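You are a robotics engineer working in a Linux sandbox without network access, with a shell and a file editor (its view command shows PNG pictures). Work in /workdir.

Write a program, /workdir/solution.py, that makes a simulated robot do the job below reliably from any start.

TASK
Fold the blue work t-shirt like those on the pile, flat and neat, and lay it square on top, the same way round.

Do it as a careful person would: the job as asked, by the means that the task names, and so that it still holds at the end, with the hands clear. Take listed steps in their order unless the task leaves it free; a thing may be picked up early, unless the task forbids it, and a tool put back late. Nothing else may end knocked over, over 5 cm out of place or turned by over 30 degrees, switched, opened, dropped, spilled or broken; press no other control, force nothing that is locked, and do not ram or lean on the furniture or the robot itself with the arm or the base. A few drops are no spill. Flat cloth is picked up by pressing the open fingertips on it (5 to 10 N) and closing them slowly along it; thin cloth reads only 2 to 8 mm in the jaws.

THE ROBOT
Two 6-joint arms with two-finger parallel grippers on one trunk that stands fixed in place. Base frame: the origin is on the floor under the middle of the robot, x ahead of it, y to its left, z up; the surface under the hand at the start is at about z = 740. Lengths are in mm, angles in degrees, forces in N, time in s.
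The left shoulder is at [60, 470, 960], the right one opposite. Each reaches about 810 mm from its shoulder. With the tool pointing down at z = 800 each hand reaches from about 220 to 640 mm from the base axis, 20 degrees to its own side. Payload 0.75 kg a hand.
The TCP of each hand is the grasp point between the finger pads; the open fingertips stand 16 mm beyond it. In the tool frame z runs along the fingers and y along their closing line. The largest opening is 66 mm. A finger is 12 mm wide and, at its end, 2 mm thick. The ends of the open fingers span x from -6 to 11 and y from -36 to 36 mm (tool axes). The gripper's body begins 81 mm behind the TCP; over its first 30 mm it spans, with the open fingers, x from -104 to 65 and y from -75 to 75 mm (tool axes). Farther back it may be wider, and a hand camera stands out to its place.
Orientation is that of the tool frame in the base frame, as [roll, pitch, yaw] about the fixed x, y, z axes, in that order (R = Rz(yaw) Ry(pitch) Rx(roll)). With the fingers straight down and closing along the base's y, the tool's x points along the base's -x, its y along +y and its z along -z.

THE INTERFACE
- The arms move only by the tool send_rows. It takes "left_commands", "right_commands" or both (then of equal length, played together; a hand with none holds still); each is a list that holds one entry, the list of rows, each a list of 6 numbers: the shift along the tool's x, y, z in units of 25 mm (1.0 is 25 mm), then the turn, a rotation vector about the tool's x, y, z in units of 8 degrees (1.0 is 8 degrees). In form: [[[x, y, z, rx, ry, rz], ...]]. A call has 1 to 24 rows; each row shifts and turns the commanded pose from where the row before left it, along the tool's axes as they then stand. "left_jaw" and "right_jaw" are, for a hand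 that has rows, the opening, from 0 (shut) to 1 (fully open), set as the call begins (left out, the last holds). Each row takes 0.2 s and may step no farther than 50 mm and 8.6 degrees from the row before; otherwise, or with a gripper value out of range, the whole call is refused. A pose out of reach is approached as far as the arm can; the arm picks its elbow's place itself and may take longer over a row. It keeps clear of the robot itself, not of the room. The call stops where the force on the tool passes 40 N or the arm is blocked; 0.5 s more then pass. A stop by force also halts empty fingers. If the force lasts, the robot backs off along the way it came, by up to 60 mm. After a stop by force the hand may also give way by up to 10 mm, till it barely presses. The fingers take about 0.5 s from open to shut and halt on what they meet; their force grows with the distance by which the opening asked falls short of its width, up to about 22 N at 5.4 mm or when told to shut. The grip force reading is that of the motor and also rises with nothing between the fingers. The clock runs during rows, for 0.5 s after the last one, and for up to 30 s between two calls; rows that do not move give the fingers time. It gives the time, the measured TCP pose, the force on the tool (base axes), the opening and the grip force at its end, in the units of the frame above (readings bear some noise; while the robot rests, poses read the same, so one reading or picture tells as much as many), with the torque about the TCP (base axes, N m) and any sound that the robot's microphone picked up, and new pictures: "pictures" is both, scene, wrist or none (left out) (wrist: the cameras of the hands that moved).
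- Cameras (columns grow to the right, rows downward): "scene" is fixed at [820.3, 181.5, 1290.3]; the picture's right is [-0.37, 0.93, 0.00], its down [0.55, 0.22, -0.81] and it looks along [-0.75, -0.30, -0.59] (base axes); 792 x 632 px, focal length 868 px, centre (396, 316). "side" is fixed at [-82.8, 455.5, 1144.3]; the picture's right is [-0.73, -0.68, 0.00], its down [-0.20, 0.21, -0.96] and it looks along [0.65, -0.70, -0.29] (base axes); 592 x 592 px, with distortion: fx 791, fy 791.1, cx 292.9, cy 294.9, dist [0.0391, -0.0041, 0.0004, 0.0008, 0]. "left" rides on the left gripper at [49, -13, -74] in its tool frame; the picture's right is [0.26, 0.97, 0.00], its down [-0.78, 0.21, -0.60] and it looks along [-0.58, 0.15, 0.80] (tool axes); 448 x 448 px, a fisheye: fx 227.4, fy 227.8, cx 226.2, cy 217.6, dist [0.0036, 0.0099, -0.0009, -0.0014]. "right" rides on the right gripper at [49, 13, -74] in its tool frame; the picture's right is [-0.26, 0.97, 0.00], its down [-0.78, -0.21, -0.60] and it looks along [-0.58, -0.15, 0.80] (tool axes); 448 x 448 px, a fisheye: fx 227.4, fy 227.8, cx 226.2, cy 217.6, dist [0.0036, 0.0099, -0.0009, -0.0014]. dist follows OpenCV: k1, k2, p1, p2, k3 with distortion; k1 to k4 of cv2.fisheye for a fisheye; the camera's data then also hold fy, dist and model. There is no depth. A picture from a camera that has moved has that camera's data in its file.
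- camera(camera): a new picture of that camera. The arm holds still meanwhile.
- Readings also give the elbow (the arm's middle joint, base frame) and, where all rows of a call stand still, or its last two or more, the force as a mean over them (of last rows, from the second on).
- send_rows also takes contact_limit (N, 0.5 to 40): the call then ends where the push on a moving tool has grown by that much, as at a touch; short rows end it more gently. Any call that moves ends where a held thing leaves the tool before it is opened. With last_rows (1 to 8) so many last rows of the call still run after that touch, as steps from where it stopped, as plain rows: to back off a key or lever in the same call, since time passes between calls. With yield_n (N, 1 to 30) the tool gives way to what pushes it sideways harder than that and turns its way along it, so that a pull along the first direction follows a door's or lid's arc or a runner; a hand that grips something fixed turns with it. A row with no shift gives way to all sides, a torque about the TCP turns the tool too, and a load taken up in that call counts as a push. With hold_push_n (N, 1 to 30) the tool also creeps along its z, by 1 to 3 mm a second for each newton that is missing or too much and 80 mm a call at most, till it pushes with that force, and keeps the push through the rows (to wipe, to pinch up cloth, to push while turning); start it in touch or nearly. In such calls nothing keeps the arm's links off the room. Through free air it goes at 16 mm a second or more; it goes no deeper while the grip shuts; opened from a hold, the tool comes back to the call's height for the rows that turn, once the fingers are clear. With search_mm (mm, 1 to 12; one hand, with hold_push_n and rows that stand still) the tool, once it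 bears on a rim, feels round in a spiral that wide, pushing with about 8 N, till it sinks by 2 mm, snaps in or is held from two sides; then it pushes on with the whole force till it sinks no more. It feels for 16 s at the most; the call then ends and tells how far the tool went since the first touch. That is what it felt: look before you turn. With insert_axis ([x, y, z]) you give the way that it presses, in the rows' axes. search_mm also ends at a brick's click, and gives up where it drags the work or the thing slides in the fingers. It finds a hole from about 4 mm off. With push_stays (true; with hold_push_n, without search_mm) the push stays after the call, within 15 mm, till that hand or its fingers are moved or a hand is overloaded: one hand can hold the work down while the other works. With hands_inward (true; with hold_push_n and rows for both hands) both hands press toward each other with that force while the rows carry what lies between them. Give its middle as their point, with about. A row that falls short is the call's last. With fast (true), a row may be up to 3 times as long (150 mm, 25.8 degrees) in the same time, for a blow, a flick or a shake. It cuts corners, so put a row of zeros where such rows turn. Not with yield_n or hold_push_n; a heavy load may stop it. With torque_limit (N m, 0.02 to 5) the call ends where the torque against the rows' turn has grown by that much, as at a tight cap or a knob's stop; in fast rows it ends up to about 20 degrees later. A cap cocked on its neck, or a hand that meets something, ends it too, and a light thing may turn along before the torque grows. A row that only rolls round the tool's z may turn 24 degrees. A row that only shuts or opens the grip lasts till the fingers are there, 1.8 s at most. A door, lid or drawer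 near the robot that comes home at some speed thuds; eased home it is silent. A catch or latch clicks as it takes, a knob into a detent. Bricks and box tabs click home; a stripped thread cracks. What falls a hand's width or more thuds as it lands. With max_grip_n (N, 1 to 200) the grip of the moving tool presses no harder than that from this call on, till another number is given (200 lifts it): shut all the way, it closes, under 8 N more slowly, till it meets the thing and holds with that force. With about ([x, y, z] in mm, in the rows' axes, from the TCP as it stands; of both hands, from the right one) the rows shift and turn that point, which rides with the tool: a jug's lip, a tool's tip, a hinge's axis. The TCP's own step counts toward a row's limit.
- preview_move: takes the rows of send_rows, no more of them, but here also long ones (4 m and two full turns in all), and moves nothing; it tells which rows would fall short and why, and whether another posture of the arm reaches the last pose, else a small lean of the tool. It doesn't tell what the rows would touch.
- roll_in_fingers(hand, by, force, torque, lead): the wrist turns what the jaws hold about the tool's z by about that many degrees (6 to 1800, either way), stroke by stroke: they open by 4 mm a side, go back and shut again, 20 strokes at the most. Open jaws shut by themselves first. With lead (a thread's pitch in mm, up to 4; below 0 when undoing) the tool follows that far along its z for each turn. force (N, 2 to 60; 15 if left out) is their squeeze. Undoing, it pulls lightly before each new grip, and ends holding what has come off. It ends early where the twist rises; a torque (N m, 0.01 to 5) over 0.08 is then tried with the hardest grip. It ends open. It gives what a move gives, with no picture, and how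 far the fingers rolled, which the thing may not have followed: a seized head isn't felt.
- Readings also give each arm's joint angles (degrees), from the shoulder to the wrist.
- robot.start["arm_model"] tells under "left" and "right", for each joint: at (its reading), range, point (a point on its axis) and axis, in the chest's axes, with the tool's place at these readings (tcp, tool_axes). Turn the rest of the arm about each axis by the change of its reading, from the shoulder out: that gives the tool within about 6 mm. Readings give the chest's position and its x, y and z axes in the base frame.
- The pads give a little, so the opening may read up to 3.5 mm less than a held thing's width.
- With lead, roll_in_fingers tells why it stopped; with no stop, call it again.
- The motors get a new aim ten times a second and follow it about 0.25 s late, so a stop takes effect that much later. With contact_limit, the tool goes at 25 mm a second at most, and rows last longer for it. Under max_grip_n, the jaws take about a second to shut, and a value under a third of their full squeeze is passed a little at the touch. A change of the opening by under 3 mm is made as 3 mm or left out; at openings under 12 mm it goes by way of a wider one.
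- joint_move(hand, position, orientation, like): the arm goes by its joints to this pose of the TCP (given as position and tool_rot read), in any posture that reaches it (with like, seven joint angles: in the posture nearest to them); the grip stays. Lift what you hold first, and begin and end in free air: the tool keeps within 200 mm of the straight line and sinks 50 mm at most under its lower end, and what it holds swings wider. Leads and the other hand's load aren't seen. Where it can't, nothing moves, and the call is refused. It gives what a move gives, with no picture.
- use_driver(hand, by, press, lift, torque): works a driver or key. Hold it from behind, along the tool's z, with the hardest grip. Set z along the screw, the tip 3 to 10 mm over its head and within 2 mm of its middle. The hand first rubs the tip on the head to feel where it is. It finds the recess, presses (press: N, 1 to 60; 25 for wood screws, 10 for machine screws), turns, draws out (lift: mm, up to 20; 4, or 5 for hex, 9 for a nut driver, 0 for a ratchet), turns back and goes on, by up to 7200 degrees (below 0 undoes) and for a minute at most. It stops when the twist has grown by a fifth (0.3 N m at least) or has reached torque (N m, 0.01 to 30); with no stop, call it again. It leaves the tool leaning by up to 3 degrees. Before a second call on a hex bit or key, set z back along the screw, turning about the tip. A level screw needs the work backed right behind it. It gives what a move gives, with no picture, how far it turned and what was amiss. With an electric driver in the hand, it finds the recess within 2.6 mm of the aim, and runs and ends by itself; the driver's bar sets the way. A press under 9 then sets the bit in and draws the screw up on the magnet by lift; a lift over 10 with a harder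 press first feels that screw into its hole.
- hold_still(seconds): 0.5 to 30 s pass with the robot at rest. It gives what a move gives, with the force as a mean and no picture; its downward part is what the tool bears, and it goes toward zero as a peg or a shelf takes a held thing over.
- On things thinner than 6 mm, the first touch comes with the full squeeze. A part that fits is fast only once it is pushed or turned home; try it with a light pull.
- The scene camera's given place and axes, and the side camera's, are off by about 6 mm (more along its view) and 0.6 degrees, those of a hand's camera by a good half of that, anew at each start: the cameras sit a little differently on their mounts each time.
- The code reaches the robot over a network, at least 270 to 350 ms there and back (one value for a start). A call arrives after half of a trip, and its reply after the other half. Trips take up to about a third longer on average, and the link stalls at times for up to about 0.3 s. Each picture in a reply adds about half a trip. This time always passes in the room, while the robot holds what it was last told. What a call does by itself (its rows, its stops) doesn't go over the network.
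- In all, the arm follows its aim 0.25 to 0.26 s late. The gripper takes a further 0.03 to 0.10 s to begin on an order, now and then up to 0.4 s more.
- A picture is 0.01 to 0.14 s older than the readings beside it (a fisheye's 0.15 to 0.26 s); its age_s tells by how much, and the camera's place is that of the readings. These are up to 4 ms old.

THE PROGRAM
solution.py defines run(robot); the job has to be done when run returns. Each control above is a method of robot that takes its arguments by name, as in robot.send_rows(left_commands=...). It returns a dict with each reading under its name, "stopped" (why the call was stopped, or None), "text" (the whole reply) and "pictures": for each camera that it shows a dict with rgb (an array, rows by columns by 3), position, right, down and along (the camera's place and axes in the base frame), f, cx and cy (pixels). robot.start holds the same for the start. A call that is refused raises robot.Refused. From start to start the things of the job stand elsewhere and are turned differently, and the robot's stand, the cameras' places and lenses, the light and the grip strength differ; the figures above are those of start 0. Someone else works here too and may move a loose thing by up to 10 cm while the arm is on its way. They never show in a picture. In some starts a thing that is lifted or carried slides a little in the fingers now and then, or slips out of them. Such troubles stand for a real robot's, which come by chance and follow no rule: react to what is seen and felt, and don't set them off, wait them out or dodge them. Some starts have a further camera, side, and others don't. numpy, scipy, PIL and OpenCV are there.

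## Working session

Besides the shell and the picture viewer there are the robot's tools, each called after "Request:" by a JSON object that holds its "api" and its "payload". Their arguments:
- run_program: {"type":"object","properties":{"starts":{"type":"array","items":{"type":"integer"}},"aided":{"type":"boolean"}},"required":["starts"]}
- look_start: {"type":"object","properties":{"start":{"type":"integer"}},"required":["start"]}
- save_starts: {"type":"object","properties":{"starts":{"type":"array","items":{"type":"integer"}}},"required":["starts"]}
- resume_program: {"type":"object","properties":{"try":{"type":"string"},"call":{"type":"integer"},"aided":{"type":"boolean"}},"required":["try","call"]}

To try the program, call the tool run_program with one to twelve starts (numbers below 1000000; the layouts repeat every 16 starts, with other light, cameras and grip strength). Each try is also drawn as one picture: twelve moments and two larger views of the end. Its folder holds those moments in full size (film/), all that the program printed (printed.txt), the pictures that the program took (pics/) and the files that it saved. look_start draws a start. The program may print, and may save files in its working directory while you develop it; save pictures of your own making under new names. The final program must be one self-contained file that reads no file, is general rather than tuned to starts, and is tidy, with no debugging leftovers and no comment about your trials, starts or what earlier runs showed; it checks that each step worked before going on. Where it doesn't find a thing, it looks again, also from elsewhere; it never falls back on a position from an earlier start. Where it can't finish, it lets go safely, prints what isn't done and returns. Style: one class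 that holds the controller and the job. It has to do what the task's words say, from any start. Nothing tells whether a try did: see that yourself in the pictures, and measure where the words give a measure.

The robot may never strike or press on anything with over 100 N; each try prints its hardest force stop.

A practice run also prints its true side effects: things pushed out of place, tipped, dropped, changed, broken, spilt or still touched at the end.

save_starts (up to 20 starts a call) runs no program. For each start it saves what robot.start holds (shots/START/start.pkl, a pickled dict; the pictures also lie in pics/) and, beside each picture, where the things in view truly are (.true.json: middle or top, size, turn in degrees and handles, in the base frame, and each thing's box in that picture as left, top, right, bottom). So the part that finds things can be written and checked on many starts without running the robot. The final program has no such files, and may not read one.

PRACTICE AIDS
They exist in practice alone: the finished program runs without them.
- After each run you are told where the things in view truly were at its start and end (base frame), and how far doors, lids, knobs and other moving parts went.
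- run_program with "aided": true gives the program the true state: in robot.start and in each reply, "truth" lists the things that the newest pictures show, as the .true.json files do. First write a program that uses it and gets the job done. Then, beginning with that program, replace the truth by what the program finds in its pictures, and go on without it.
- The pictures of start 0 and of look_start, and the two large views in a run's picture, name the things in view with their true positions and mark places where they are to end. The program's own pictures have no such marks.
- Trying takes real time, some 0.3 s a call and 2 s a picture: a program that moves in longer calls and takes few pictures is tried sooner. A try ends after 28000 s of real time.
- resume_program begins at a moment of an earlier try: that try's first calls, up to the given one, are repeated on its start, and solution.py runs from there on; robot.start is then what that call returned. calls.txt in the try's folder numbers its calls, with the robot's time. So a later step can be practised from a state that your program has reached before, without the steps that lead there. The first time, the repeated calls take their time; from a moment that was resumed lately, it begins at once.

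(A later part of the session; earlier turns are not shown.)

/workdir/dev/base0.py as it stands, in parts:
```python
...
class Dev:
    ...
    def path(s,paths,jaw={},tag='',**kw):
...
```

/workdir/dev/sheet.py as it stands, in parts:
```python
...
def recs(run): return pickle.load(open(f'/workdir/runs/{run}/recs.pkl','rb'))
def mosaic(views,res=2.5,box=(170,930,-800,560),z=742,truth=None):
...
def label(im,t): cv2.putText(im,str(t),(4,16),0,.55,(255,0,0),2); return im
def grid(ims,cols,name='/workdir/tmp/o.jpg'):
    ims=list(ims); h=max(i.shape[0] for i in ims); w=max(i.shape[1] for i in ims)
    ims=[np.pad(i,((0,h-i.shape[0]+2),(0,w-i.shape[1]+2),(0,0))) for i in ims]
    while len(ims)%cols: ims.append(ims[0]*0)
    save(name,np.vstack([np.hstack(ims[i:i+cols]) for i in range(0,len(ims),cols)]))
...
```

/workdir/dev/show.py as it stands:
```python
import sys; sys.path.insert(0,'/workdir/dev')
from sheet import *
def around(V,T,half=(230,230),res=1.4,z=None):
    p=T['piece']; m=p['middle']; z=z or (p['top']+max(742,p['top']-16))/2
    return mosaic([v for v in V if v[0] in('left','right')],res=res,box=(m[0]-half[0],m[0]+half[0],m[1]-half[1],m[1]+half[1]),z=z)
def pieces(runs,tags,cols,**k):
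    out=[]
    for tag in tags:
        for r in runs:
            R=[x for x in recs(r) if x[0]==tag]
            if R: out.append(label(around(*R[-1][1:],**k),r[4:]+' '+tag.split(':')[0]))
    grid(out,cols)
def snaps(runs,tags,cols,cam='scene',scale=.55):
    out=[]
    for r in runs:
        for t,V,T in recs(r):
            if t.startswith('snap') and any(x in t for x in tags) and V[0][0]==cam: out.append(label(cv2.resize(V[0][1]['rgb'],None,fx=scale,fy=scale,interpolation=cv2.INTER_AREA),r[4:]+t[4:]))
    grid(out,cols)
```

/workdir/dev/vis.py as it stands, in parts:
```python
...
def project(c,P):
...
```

Request:
{"api": "run_program", "payload": {"starts": [13,8,12,4,0,7,1,5], "aided": true}}

```text
start 13: the program ran to its end; ended at 49 s after 21 calls; force stops 0; side effects: none; picture: runs/018_start13/film.png
truly, at the start (base frame, mm): blue work t-shirt middle [438.0, 106.0, 744.0], its own corners (two of the hem, then the upper outer ends) [[238.0, -264.0, 742.0], [605.0, -251.0, 742.0], [694.0, 300.0, 742.0], [211.0, 278.0, 658.0]], the middle of its top edge [445.0, 416.0, 742.0], 78% lying open
truly, at the end (base frame, mm): blue work t-shirt middle [439.0, 173.0, 741.0], its own corners (two of the hem, then the upper outer ends) [[252.0, -194.0, 742.0], [619.0, -189.0, 742.0], [756.0, 324.0, 741.0], [216.0, 338.0, 625.0]], the middle of its top edge [446.0, 447.0, 742.0], 81% lying open
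NOT DONE the shirt lies out of reach

start 8: the program ran to its end; ended at 311 s after 124 calls; force stops 0; side effects: shirt pile was pushed out of place; picture: runs/018_start8/film.png
truly, at the start (base frame, mm): blue work t-shirt middle [438.0, 56.0, 744.0], its own corners (two of the hem, then the upper outer ends) [[238.0, -314.0, 742.0], [605.0, -302.0, 742.0], [695.0, 250.0, 742.0], [211.0, 228.0, 658.0]], the middle of its top edge [445.0, 366.0, 742.0], 78% lying open; folded blue t-shirt middle [461.0, -492.0, 769.0], turned -90.0 degrees; folded blue t-shirt middle [455.0, -486.0, 750.0], turned -92.0 degrees
truly, at the end (base frame, mm): blue work t-shirt middle [342.0, -55.0, 791.0], its own corners (two of the hem, then the upper outer ends) [[273.0, -116.0, 790.0], [370.0, -31.0, 784.0], [396.0, -12.0, 780.0], [468.0, -98.0, 780.0]], the middle of its top edge [546.0, -43.0, 781.0], 29% lying open; folded blue t-shirt middle [419.0, -16.0, 769.0], turned -91.0 degrees; folded blue t-shirt middle [412.0, -25.0, 750.0], turned -93.0 degrees
NOT DONE end

start 12: the program ran to its end; ended at 313 s after 122 calls; force stops 0; side effects: shirt pile was pushed out of place; picture: runs/018_start12/film.png
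truly, at the start (base frame, mm): blue work t-shirt middle [438.0, 56.0, 744.0], its own corners (two of the hem, then the upper outer ends) [[238.0, -314.0, 742.0], [605.0, -302.0, 742.0], [695.0, 250.0, 742.0], [211.0, 228.0, 658.0]], the middle of its top edge [445.0, 366.0, 742.0], 78% lying open; folded blue t-shirt middle [551.0, -494.0, 769.0], turned -88.0 degrees; folded blue t-shirt middle [545.0, -489.0, 750.0], turned -90.0 degrees
truly, at the end (base frame, mm): blue work t-shirt middle [359.0, -39.0, 788.0], its own corners (two of the hem, then the upper outer ends) [[305.0, -104.0, 791.0], [278.0, -7.0, 780.0], [441.0, 49.0, 781.0], [463.0, -109.0, 784.0]], the middle of its top edge [588.0, -33.0, 781.0], 30% lying open; folded blue t-shirt middle [433.0, -13.0, 769.0], turned -90.0 degrees; folded blue t-shirt middle [427.0, -16.0, 750.0], turned -93.0 degrees
NOT DONE end

start 4: the program ran to its end; ended at 316 s after 123 calls; force stops 0; side effects: shirt pile was pushed out of place; picture: runs/018_start4/film.png
truly, at the start (base frame, mm): blue work t-shirt middle [438.0, 6.0, 744.0], its own corners (two of the hem, then the upper outer ends) [[238.0, -364.0, 742.0], [605.0, -352.0, 742.0], [695.0, 200.0, 742.0], [211.0, 178.0, 658.0]], the middle of its top edge [445.0, 316.0, 742.0], 78% lying open; folded blue t-shirt middle [513.0, -540.0, 769.0], turned -90.0 degrees; folded blue t-shirt middle [507.0, -534.0, 750.0], turned -93.0 degrees
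truly, at the end (base frame, mm): blue work t-shirt middle [361.0, -52.0, 791.0], its own corners (two of the hem, then the upper outer ends) [[273.0, -77.0, 789.0], [358.0, 5.0, 781.0], [421.0, -6.0, 780.0], [475.0, -97.0, 793.0]], the middle of its top edge [581.0, -24.0, 781.0], 31% lying open; folded blue t-shirt middle [423.0, -24.0, 769.0], turned -89.0 degrees; folded blue t-shirt middle [416.0, -31.0, 750.0], turned -91.0 degrees
NOT DONE end

start 0: the program ran to its end; ended at 309 s after 124 calls; force stops 0; side effects: shirt pile was pushed out of place; shirt is still touched; picture: runs/018_start0/film.png
truly, at the start (base frame, mm): blue work t-shirt middle [438.0, 6.0, 744.0], its own corners (two of the hem, then the upper outer ends) [[238.0, -364.0, 742.0], [605.0, -352.0, 742.0], [695.0, 200.0, 742.0], [211.0, 178.0, 658.0]], the middle of its top edge [445.0, 316.0, 742.0], 78% lying open
truly, at the end (base frame, mm): blue work t-shirt middle [346.0, -47.0, 792.0], its own corners (two of the hem, then the upper outer ends) [[283.0, -60.0, 797.0], [266.0, 25.0, 781.0], [463.0, 17.0, 780.0], [458.0, -94.0, 792.0]], the middle of its top edge [580.0, -35.0, 781.0], 32% lying open; folded blue t-shirt middle [409.0, -14.0, 769.0], turned -91.0 degrees; folded blue t-shirt middle [402.0, -19.0, 750.0], turned -93.0 degrees
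NOT DONE end

start 7: the program ran to its end; ended at 312 s after 125 calls; force stops 0; side effects: shirt pile was pushed out of place; picture: runs/018_start7/film.png
truly, at the start (base frame, mm): blue work t-shirt middle [438.0, -44.0, 744.0], its own corners (two of the hem, then the upper outer ends) [[238.0, -414.0, 742.0], [605.0, -402.0, 742.0], [695.0, 150.0, 742.0], [211.0, 128.0, 658.0]], the middle of its top edge [445.0, 266.0, 742.0], 78% lying open
truly, at the end (base frame, mm): blue work t-shirt middle [332.0, -63.0, 785.0], its own corners (two of the hem, then the upper outer ends) [[296.0, -108.0, 792.0], [218.0, -64.0, 729.0], [336.0, -20.0, 780.0], [496.0, -91.0, 782.0]], the middle of its top edge [550.0, -68.0, 781.0], 31% lying open; folded blue t-shirt middle [425.0, -24.0, 769.0], turned -89.0 degrees; folded blue t-shirt middle [418.0, -30.0, 750.0], turned -91.0 degrees
NOT DONE end

start 1: the program ran to its end; ended at 320 s after 125 calls; force stops 0; side effects: shirt pile was pushed out of place; picture: runs/018_start1/film.png
truly, at the start (base frame, mm): blue work t-shirt middle [438.0, -94.0, 744.0], its own corners (two of the hem, then the upper outer ends) [[238.0, -464.0, 742.0], [605.0, -451.0, 742.0], [694.0, 100.0, 742.0], [211.0, 78.0, 658.0]], the middle of its top edge [445.0, 216.0, 742.0], 78% lying open
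truly, at the end (base frame, mm): blue work t-shirt middle [362.0, -53.0, 791.0], its own corners (two of the hem, then the upper outer ends) [[442.0, -105.0, 787.0], [443.0, -26.0, 782.0], [430.0, -12.0, 780.0], [426.0, -103.0, 786.0]], the middle of its top edge [549.0, -38.0, 781.0], 29% lying open; folded blue t-shirt middle [412.0, -22.0, 769.0], turned -89.0 degrees; folded blue t-shirt middle [405.0, -30.0, 750.0], turned -91.0 degrees
NOT DONE end

start 5: the program ran to its end; ended at 308 s after 118 calls; force stops 0; side effects: shirt pile was pushed out of place; picture: runs/018_start5/film.png
truly, at the start (base frame, mm): blue work t-shirt middle [438.0, -94.0, 744.0], its own corners (two of the hem, then the upper outer ends) [[238.0, -464.0, 742.0], [605.0, -452.0, 742.0], [695.0, 100.0, 742.0], [211.0, 78.0, 658.0]], the middle of its top edge [445.0, 216.0, 742.0], 78% lying open; folded blue t-shirt middle [516.0, -625.0, 769.0], turned -90.0 degrees; folded blue t-shirt middle [510.0, -619.0, 750.0], turned -92.0 degrees
truly, at the end (base frame, mm): blue work t-shirt middle [352.0, -42.0, 790.0], its own corners (two of the hem, then the upper outer ends) [[234.0, -34.0, 775.0], [315.0, 66.0, 783.0], [469.0, 40.0, 780.0], [474.0, -107.0, 784.0]], the middle of its top edge [587.0, -37.0, 781.0], 30% lying open; folded blue t-shirt middle [424.0, -26.0, 769.0], turned -92.0 degrees; folded blue t-shirt middle [416.0, -38.0, 750.0], turned -93.0 degrees
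NOT DONE end
```

```bash
cd /workdir; cat > dev/lays.py <<'EOF'
import sys; sys.path.insert(0,'/workdir/dev')
from show import *
def lays(run,starts,pre='laid',cam='scene',size=250):
    out=[]
    for n in starts:
        R=[x for x in recs(f'{run}_start{n}') if x[0].startswith('snap fold_sides '+pre) and x[1][0][0]==cam]
        for t,V,T in R:
            c=V[0][1]; m=np.array(T['upper']['centre'],float)+[-10,-10,20]; u,v,_=project(c,m[None,None]); u,v=int(u[0,0]),int(v[0,0])
            im=np.pad(c['rgb'],((300,300),(300,300),(0,0)))[v+300-230:v+300+190,u+300-270:u+300+250]
            out.append(label(cv2.resize(im,(size,int(size*420/520)),interpolation=cv2.INTER_AREA),f"{n} {t.split()[-1]} {T['shirt']['top_z']:.0f}"))
    grid(out,len(R))
if __name__=='__main__': lays(sys.argv[1],sys.argv[2:])
EOF
python3 dev/lays.py 018 8 12 4 0 7 1 5
```

```text
(no output)
```

View /workdir/tmp/o.jpg

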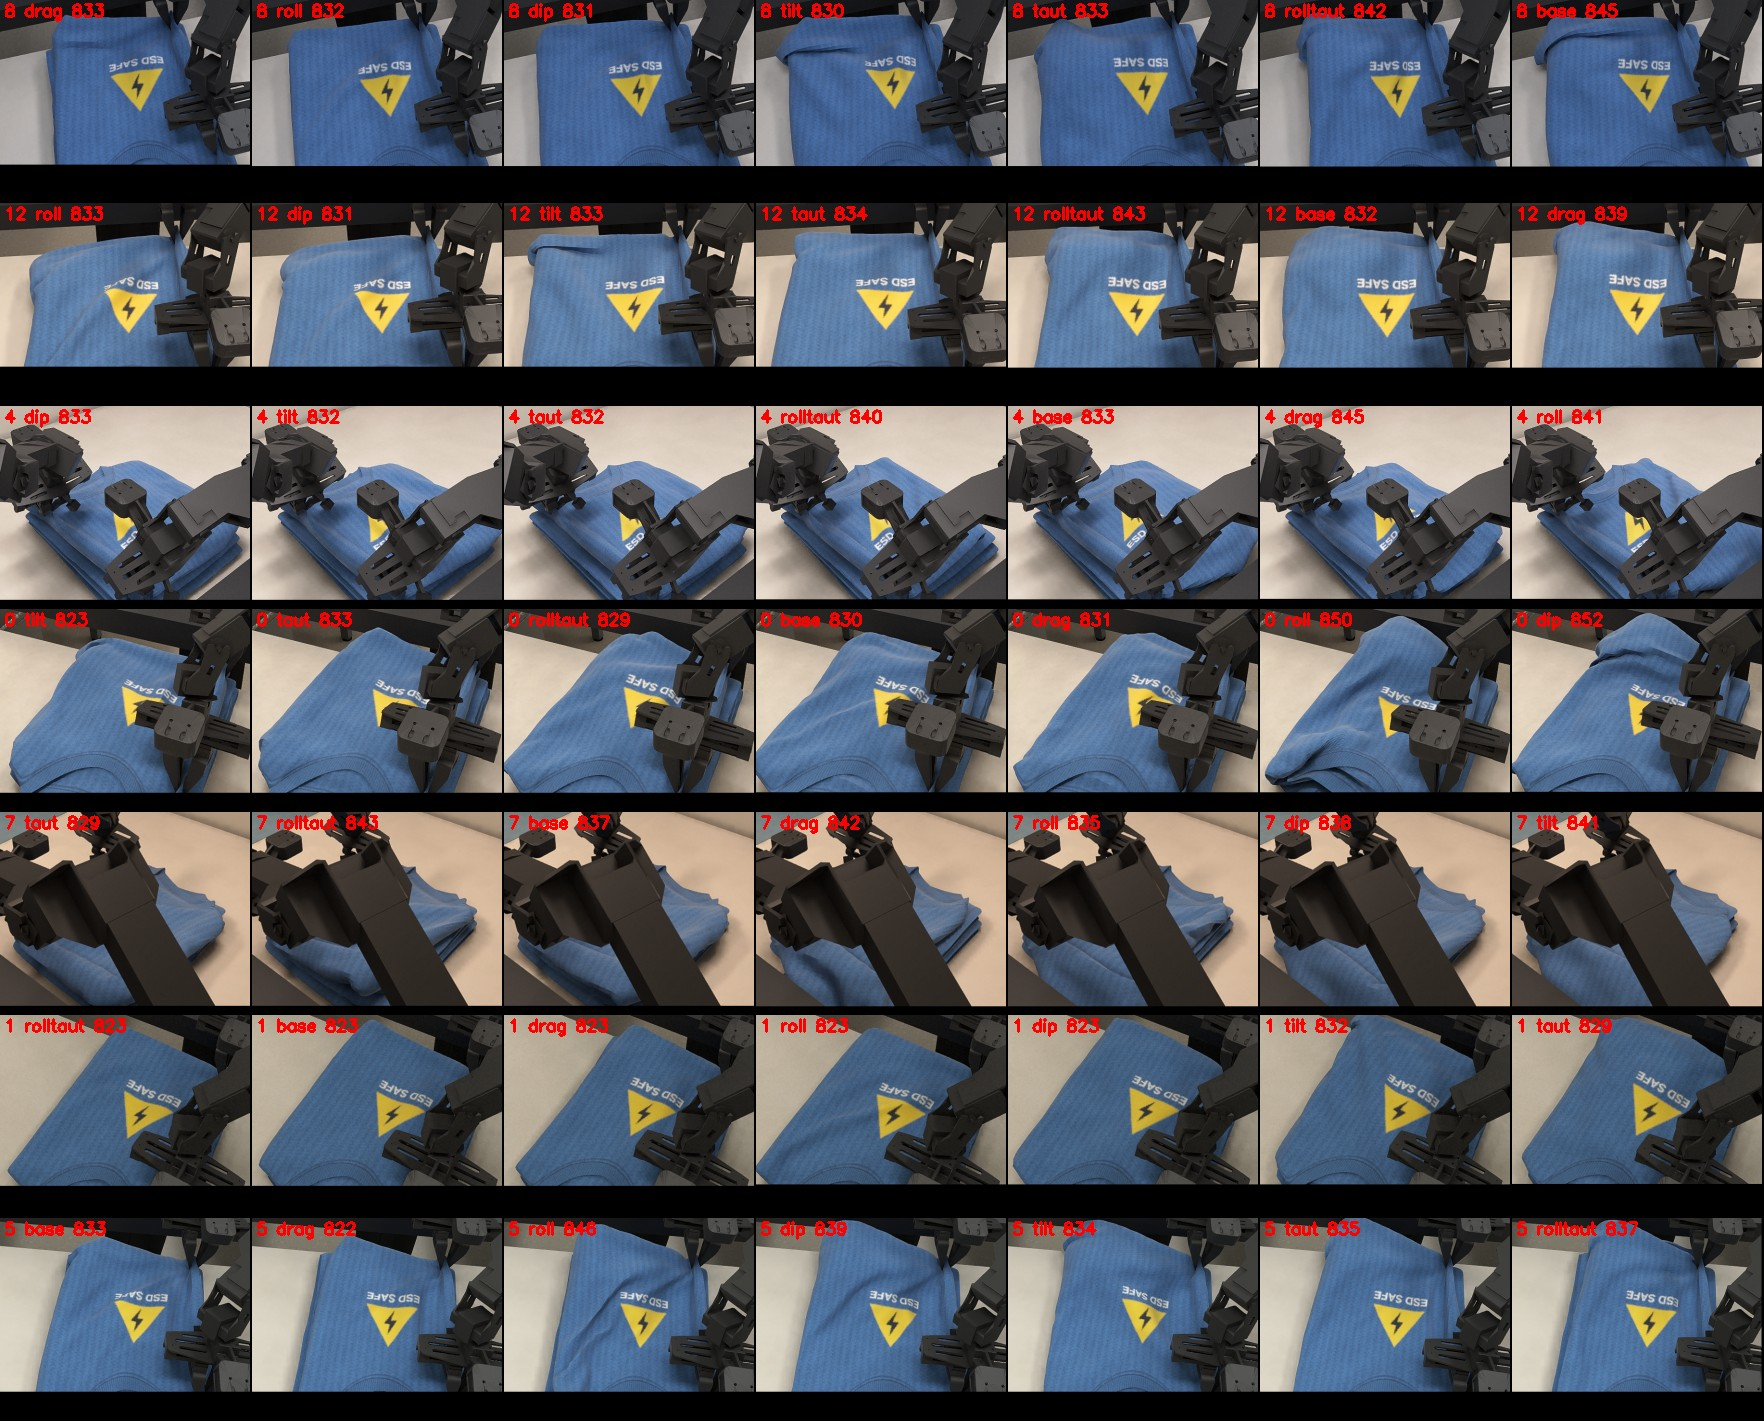

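```bash
cd /workdir; cat > dev/tab2.py <<'EOF'
import sys,re,ast,numpy as np
np.set_printoptions(precision=0,suppress=True,linewidth=200)
for run in sys.argv[2:]:
    L=[l.rstrip() for l in open(f'/workdir/runs/{sys.argv[1]}_start{run}/log.txt',errors='ignore')]
    w={}; print('==',run)
    for i,l in enumerate(L):
        if ' w=' in l and 'tip=' in l: w[l.split()[3]]=float(l.split(' w=')[1].split()[0])
        if l.startswith('FOUND fold_across'):
            T=ast.literal_eval(L[i+1][L[i+1].index('{'):]); print('   H',l[30:110],'hem',T.get('own_corners',[0,0])[:2],'neck',T.get('neck'))
        if l.startswith(('NOTE laid','NOTE released','NOTE patted')):
            T={x.split()[1]:ast.literal_eval(x[x.index('{'):]) for x in L[i+1:i+4] if x.startswith('TRUTH')}
            c=np.array(T['upper']['centre'][:2]); a=np.radians(T['upper']['yaw']+90); R=np.array([[np.cos(a),np.sin(a)],[np.sin(a),-np.cos(a)]])
            f=lambda p:R@(np.array(p[:2])-c)
            C=sorted((f(p) for p in T['shirt']['corners']),key=lambda q:np.arctan2(q[1],q[0]))
            print(f"  {l[5:-3]:14s} w={w['l']},{w['r']} BL TL TR BR",*C,'hem',*[f(p) for p in T['shirt']['own_corners'][:2]],'neck',f(T['shirt']['neck']),int(T['shirt']['top_z']))
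EOF
python3 dev/tab2.py 018 8 12 4 0 7 1 5 | sed -E 's/\. +/ /g; s/\.\]/]/g; s/\[ +/[/g; s/\.0//g'; grep -a -E "FOUND draw|TEXT" runs/018_start13/log.txt | cut -c1-200 | tail -3
```

```text
== 8
   H  mark=[435.6  36.5] top=748.2 ang=92.8 tri=89 low=-150 high=206 sides=[-231.6  hem [[226, 163, 745], [618, 198, 742]] neck [445, 219, 742]
  laid drag      w=5.6,6.8 BL TL TR BR [-180 -117] [142 -117] [119 135] [-201 97] hem [102 -3] [98 31] neck [135 15] 833
  laid roll      w=4.4,6.8 BL TL TR BR [-181 -106] [142 -117] [126 156] [-190 141] hem [105 7] [115 71] neck [148 9] 832
  laid dip       w=3.6,6.4 BL TL TR BR [-181 -105] [141 -115] [121 157] [-196 148] hem [99 18] [98 79] neck [142 16] 831
  laid tilt      w=3.6,6.4 BL TL TR BR [-184 -101] [140 -114] [92 160] [-172 187] hem [50 59] [60 79] neck [129 20] 830
  laid taut      w=3.6,6 BL TL TR BR [-187 -100] [148 -112] [90 166] [-235 140] hem [-142 93] [-1 44] neck [134 20] 833
  laid rolltaut  w=3.6,6 BL TL TR BR [-186 -99] [145 -116] [113 150] [-227 133] hem [-134 76] [-22 -16] neck [141 16] 842
  laid base      w=3.6,6 BL TL TR BR [-183 -98] [141 -114] [97 155] [-225 148] hem [-143 102] [-49 16] neck [128 21] 845
  released       w=19.6,66 BL TL TR BR [-173 -121] [141 -120] [97 157] [-225 149] hem [-143 102] [-50 16] neck [128 23] 844
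  patted         w=19.6,66 BL TL TR BR [-173 -123] [141 -113] [96 155] [-224 150] hem [-144 103] [-49 16] neck [127 25] 837
== 12
   H  mark=[432.6  47.8] top=746.4 ang=90.4 tri=89.5 low=-164 high=208 sides=[-231.6  hem [[219, 169, 702], [631, 154, 741]] neck [429, 240, 742]
  laid roll      w=5.6,6.2 BL TL TR BR [-187 -111] [156 -117] [142 161] [-161 157] hem [104 -4] [97 89] neck [163 8] 833
  laid dip       w=5.3,6.2 BL TL TR BR [-188 -109] [156 -117] [139 161] [-173 157] hem [103 -3] [96 87] neck [162 4] 831
  laid tilt      w=3.6,6.2 BL TL TR BR [-187 -110] [155 -121] [124 158] [-174 178] hem [96 4] [63 78] neck [155 12] 833
  laid taut      w=3.4,6.2 BL TL TR BR [-193 -106] [160 -114] [126 168] [-195 146] hem [91 19] [72 64] neck [157 15] 834
  laid rolltaut  w=3.4,6.2 BL TL TR BR [-191 -99] [159 -116] [135 154] [-224 144] hem [-96 69] [-103 -5] neck [160 14] 843
  laid base      w=3.1,6.2 BL TL TR BR [-190 -96] [158 -114] [143 139] [-252 157] hem [-119 101] [-126 45] neck [159 16] 832
  laid drag      w=3.1,6.2 BL TL TR BR [-191 -96] [156 -112] [138 148] [-252 136] hem [-127 91] [-152 -6] neck [157 17] 839
  released       w=20.2,66.1 BL TL TR BR [-182 -125] [156 -119] [137 148] [-252 137] hem [-128 91] [-154 -6] neck [156 17] 838
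  patted         w=20.2,66.1 BL TL TR BR [-181 -124] [155 -115] [137 148] [-250 138] hem [-128 91] [-155 -6] neck [155 20] 828
== 4
   H  mark=[460.2  49.4] top=748.7 ang=94.6 tri=90.9 low=-149 high=208 sides=[-240.9  hem [[215, 161, 713], [616, 167, 742]] neck [447, 238, 742]
  laid dip       w=5.5,5.8 BL TL TR BR [-178 -107] [149 -132] [125 154] [-165 160] hem [113 -4] [105 90] neck [159 -2] 833
  laid tilt      w=5.2,5.8 BL TL TR BR [-174 -116] [148 -126] [115 152] [-166 179] hem [109 2] [86 73] neck [151 7] 832
  laid taut      w=4.6,5.8 BL TL TR BR [-181 -103] [151 -126] [128 153] [-161 172] hem [108 12] [99 81] neck [158 8] 832
  laid rolltaut  w=4.2,5.5 BL TL TR BR [-177 -109] [155 -128] [143 133] [-144 128] hem [109 9] [105 49] neck [160 -1] 840
  laid base      w=3.9,5.5 BL TL TR BR [-177 -108] [150 -131] [127 150] [-173 169] hem [82 13] [59 34] neck [158 6] 833
  laid drag      w=3.1,5.4 BL TL TR BR [-178 -108] [154 -126] [132 131] [-178 125] hem [75 18] [42 7] neck [152 7] 845
  laid roll      w=3.1,5.2 BL TL TR BR [-178 -107] [155 -127] [131 150] [-197 157] hem [-151 51] [-64 -30] neck [158 3] 841
  released       w=20.1,65.8 BL TL TR BR [-176 -119] [155 -133] [130 150] [-197 158] hem [-151 51] [-65 -30] neck [158 3] 840
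  patted         w=20.1,66 BL TL TR BR [-176 -120] [155 -133] [131 151] [-196 155] hem [-151 50] [-64 -30] neck [158 3] 829
== 0
   H  mark=[439.4  42.7] top=748.5 ang=92.6 tri=88.3 low=-153 high=207 sides=[-239.8  hem [[211, 125, 720], [603, 180, 741]] neck [443, 229, 742]
  laid tilt      w=4.4,5.5 BL TL TR BR [-174 -118] [150 -129] [145 131] [-140 168] hem [103 -7] [97 65] neck [162 12] 823
  laid taut      w=4.4,5.2 BL TL TR BR [-179 -114] [156 -123] [143 136] [-181 112] hem [105 6] [107 66] neck [166 16] 833
  laid rolltaut  w=3.9,4.9 BL TL TR BR [-178 -110] [152 -129] [161 137] [-171 112] hem [89 9] [83 10] neck [173 9] 829
  laid base      w=3.9,4.7 BL TL TR BR [-174 -107] [147 -129] [159 147] [-165 140] hem [83 18] [69 30] neck [166 13] 830
  laid drag      w=3.4,4.4 BL TL TR BR [-175 -108] [149 -124] [150 135] [-181 118] hem [73 28] [51 -8] neck [164 14] 831
  laid roll      w=3.4,4.4 BL TL TR BR [-185 -93] [153 -127] [171 114] [-231 113] hem [-92 32] [-118 -58] neck [147 17] 850
  laid dip       w=3.4,4.4 BL TL TR BR [-184 -92] [147 -127] [159 141] [-231 125] hem [-122 46] [-143 -39] neck [170 14] 852
  released       w=19.5,65.8 BL TL TR BR [-176 -107] [152 -132] [159 141] [-231 125] hem [-122 47] [-144 -37] neck [170 14] 854
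  patted         w=19.5,65.8 BL TL TR BR [-176 -105] [157 -128] [160 143] [-232 127] hem [-125 48] [-144 -36] neck [171 18] 847
== 7
   H  mark=[461.9  42.1] top=747.6 ang=98.6 tri=87.4 low=-147 high=216 sides=[-253 hem [[209, 177, 730], [633, 191, 742]] neck [469, 227, 742]
  laid taut      w=5.2,4.9 BL TL TR BR [-178 -115] [155 -117] [136 113] [-182 125] hem [144 -17] [79 48] neck [138 40] 829
  laid rolltaut  w=4.2,4.8 BL TL TR BR [-175 -114] [153 -120] [141 109] [-185 103] hem [142 -17] [83 21] neck [142 38] 843
  laid base      w=3.5,4.7 BL TL TR BR [-172 -116] [151 -122] [142 109] [-188 122] hem [138 -8] [72 51] neck [140 34] 837
  laid drag      w=3.4,4.5 BL TL TR BR [-174 -115] [150 -126] [134 109] [-212 141] hem [-66 30] [-212 -51] neck [135 36] 842
  laid roll      w=3.4,4.4 BL TL TR BR [-174 -112] [151 -127] [149 107] [-209 164] hem [-75 59] [-202 -23] neck [144 35] 835
  laid dip       w=3.4,4.3 BL TL TR BR [-174 -113] [148 -126] [139 113] [-212 182] hem [-107 64] [-207 3] neck [139 38] 838
  laid tilt      w=3.4,4.2 BL TL TR BR [-174 -112] [149 -121] [127 122] [-216 178] hem [-128 82] [-209 38] neck [126 42] 841
  released       w=19.4,65.9 BL TL TR BR [-177 -111] [150 -124] [127 123] [-217 179] hem [-129 82] [-208 37] neck [125 44] 841
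  patted         w=19.4,65.9 BL TL TR BR [-178 -110] [151 -122] [126 125] [-220 180] hem [-130 82] [-208 36] neck [124 46] 834
== 1
   H  mark=[460.8  36.9] top=748.1 ang=91.6 tri=90.6 low=-145 high=207 sides=[-243 hem [[207, 185, 728], [606, 193, 742]] neck [461, 218, 742]
  laid rolltaut  w=5.1,6.3 BL TL TR BR [-180 -110] [149 -118] [146 145] [-185 109] hem [126 -11] [135 49] neck [160 2] 823
  laid base      w=4.8,6.3 BL TL TR BR [-179 -110] [149 -118] [139 153] [-193 124] hem [124 -10] [122 74] neck [156 6] 823
  laid drag      w=4.4,6.1 BL TL TR BR [-179 -110] [150 -118] [140 144] [-183 106] hem [121 0] [124 27] neck [155 9] 823
  laid roll      w=4,6.1 BL TL TR BR [-178 -108] [151 -121] [150 157] [-176 124] hem [123 -9] [137 72] neck [163 4] 823
  laid dip       w=3.6,5.9 BL TL TR BR [-179 -106] [149 -116] [132 165] [-182 144] hem [102 9] [82 35] neck [159 11] 823
  laid tilt      w=3.6,5.7 BL TL TR BR [-180 -109] [151 -113] [118 159] [-193 164] hem [96 19] [46 33] neck [152 17] 832
  laid taut      w=3.4,5.7 BL TL TR BR [-182 -107] [148 -110] [122 166] [-181 161] hem [31 84] [32 5] neck [136 13] 829
  released       w=19.4,65.5 BL TL TR BR [-171 -125] [150 -108] [122 164] [-181 161] hem [31 83] [32 5] neck [138 14] 828
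  patted         w=19.4,65.9 BL TL TR BR [-171 -123] [151 -106] [121 165] [-182 162] hem [29 84] [31 5] neck [137 18] 818
== 5
   H  mark=[426.9  35.1] top=749.4 ang=88.8 tri=92.8 low=-159 high=211 sides=[-211.5  hem [[264, 159, 742], [589, 168, 742]] neck [422, 218, 750]
  laid base      w=6.8,5.9 BL TL TR BR [-172 -118] [143 -117] [138 157] [-169 108] hem [136 -46] [106 57] neck [162 6] 833
  laid drag      w=3.7,5.6 BL TL TR BR [-177 -105] [145 -121] [151 139] [-190 96] hem [135 -30] [106 20] neck [162 2] 822
  laid roll      w=3.7,5.6 BL TL TR BR [-178 -104] [146 -123] [143 125] [-202 129] hem [-164 52] [-43 -23] neck [164 -2] 846
  laid dip       w=3.4,5.3 BL TL TR BR [-177 -104] [144 -126] [145 156] [-227 139] hem [-159 65] [-62 -21] neck [163 -1] 839
  laid tilt      w=3.4,5 BL TL TR BR [-184 -106] [143 -121] [134 153] [-238 146] hem [-153 73] [-91 -3] neck [154 7] 834
  laid taut      w=3.4,4 BL TL TR BR [-187 -102] [152 -120] [140 160] [-240 125] hem [-168 34] [-95 -33] neck [163 7] 835
  laid rolltaut  w=3.7,4 BL TL TR BR [-193 -101] [147 -124] [149 139] [-235 110] hem [-189 16] [-112 -89] neck [164 3] 837
  released       w=19.5,66 BL TL TR BR [-196 -102] [148 -135] [149 139] [-235 112] hem [-190 16] [-112 -89] neck [164 3] 836
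  patted         w=19.5,66 BL TL TR BR [-194 -101] [149 -134] [148 141] [-235 113] hem [-190 15] [-112 -88] neck [163 5] 833
FOUND draw_within_reach:shirt mark=[446.5 291.6] top=741.8 ang=93.6 tri=89.6 low=-479 high=181 sides=[-225.8  189.6] L=660 W=415 mid=[437.7 142.2] cpu=0.5
```

```bash
cd /workdir; for n in 8 12 4 0 7 1 5; do grep -a -E "^NOTE collar" runs/018_start$n/log.txt | cut -c1-100; grep -a -E "^fold_across " runs/018_start$n/log.txt | sed -E 's/ +/ /g; s/g=.*//; s/fold_across #[0-9]+ t=[0-9.]+//' | sed -n '1,4p'; done; python3 -c "
import sys; sys.path.insert(0,'dev')
from show import *
out=[]
for tag,box in (('draw_within_reach:shirt',(160,800,-330,470)),('fold_across:halved shirt',(160,800,-330,470))):
  for n in (12,4,7,1,5):
    t,V,T=[x for x in recs('018_start%d'%n) if x[0]==tag][0]
    im=mosaic(V,res=2.4,box=box,z=745)
    for p in T['shirt']['own_corners']: cv2.circle(im,(int((box[3]-p[1])/2.4),int((box[1]-p[0])/2.4)),3,(255,0,255),-1)
    out.append(label(im,n))
grid(out,5)
"
```

```text
NOTE collar {'tips': [array([204.9, -52.6]), array([197.8,  89.2])]}
 l tip=[ 593.6 248.3 1096.3] err=[ 2.8 -1.7 -18.1] lean=28 F=[ 3.3 -1.7 -1.9] w=5.2 
 r tip=[ 267. 247.7 1109.5] err=[ 5. -2.3 -4.9] lean=75 F=[ -3.8 -10.3 -2. ] w=4.4 
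 r tip=[265.6 -94.1 764.5] err=[3.6 5.3 6.5] lean=13 F=[0.6 1. 2. ] w=4.0 
 l tip=[568.1 -69.3 769.2] err=[-22.7 30.1 11.2] lean=54 F=[ 1. -2.6 1.2] w=4.8 
NOTE collar {'tips': [array([206.2, -78.7]), array([205.,  75.])]}
 l tip=[ 594.3 248.6 1102.8] err=[ 2.8 -1.4 -13. ] lean=29 F=[12.8 -4.7 4.2] w=4.2 
 r tip=[ 264.8 247.5 1108.5] err=[ 2.8 -2.5 -7.3] lean=75 F=[ -4.1 -11.9 -3.7] w=3.4 
 r tip=[264.9 -96.2 764.8] err=[2.9 4.5 6.8] lean=11 F=[0.4 1.5 2.6] w=3.4 
 l tip=[568.1 -70.8 773.2] err=[-23.3 30. 15.2] lean=55 F=[ 1.1 -1.6 1.2] w=3.9 
NOTE collar {'tips': [array([207.1, -63.5]), array([200. ,  84.6])]}
 l tip=[ 611.6 250.1 1101. ] err=[ 3.5 0.1 -12.9] lean=33 F=[11.8 -5.9 3.6] w=3.8 
 r tip=[ 264.5 248.4 1106.4] err=[ 2.5 -1.6 -7.5] lean=75 F=[ -3. -11.4 -2. ] w=3.8 
 r tip=[266.1 -95.4 762.7] err=[4.1 3.5 4.7] lean=11 F=[0.2 1.8 3.3] w=3.8 
 l tip=[572.8 -63.4 774.1] err=[-35.3 35.5 16.1] lean=56 F=[-1.1 0.7 2.2] w=3.8 
NOTE collar {'tips': [array([205.9, -56.3]), array([191.8,  91.9])]}
 l tip=[ 595.9 249.4 1104.3] err=[ 3.3 -0.6 -13.4] lean=29 F=[ 7.4 -4. 2. ] w=4.7 
 r tip=[ 268.4 247.1 1109. ] err=[ 6.4 -2.9 -8.7] lean=75 F=[ -3.6 -11.1 -3.3] w=3.6 
 r tip=[265.3 -97.6 761.3] err=[3.3 5.1 3.3] lean=11 F=[0.3 2.5 3.3] w=3.6 
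 l tip=[563.6 -67.6 774.6] err=[-29.1 35. 16.6] lean=56 F=[ 1.5 -1.4 2.6] w=4.7 
NOTE collar {'tips': [array([214.4, -37.8]), array([183.6,  80.6])]}
 l tip=[ 614.3 249.5 1100.8] err=[ 4.5 -0.5 -11.9] lean=33 F=[13. -5.4 4.7] w=3.9 
 r tip=[ 266.9 248.1 1106.4] err=[ 4.9 -1.9 -6.3] lean=74 F=[ -3.7 -10.7 -2.8] w=3.6 
 r tip=[267.2 -92.6 762.4] err=[5.2 5.1 4.4] lean=11 F=[-0.2 0.9 2.2] w=3.6 
 l tip=[578.7 -66. 777.8] err=[-31. 31.7 19.8] lean=56 F=[ 0. -1.5 0.9] w=3.8 
NOTE collar {'tips': [array([205.9, -66.3]), array([194.5,  84. ])]}
 l tip=[ 612.1 249.2 1096.9] err=[ 1.3 -0.8 -16.6] lean=32 F=[-1.7 0.4 -4.6] w=3.4 
 r tip=[ 271.2 246.3 1105.2] err=[ 9.2 -3.7 -8.4] lean=74 F=[-1.8 -7.7 -0.8] w=4.0 
 r tip=[265.7 -94.1 763.7] err=[3.7 4.4 5.7] lean=11 F=[1.7 2.1 2.7] w=4.0 
 l tip=[575. -64.8 776.7] err=[-35.8 33.8 18.7] lean=56 F=[-1.8 1.4 2.3] w=3.4 
NOTE collar {'tips': [array([194.2, -81. ]), array([209.3,  57.5])]}
 l tip=[ 591.5 248.9 1102.9] err=[ 2.4 -1.1 -13.6] lean=29 F=[11.7 -6.4 4.5] w=4.0 
 r tip=[ 271.8 247.4 1103.9] err=[ 9.8 -2.6 -12.6] lean=74 F=[ -3.6 -11.7 -2.7] w=3.7 
 r tip=[267. -99.4 762.4] err=[5. 2.1 4.4] lean=11 F=[0.8 1.7 1.7] w=3.7 
 l tip=[562.7 -72.9 775.4] err=[-26.4 28.6 17.4] lean=56 F=[ 1.4 -2.6 1.1] w=4.0 
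```

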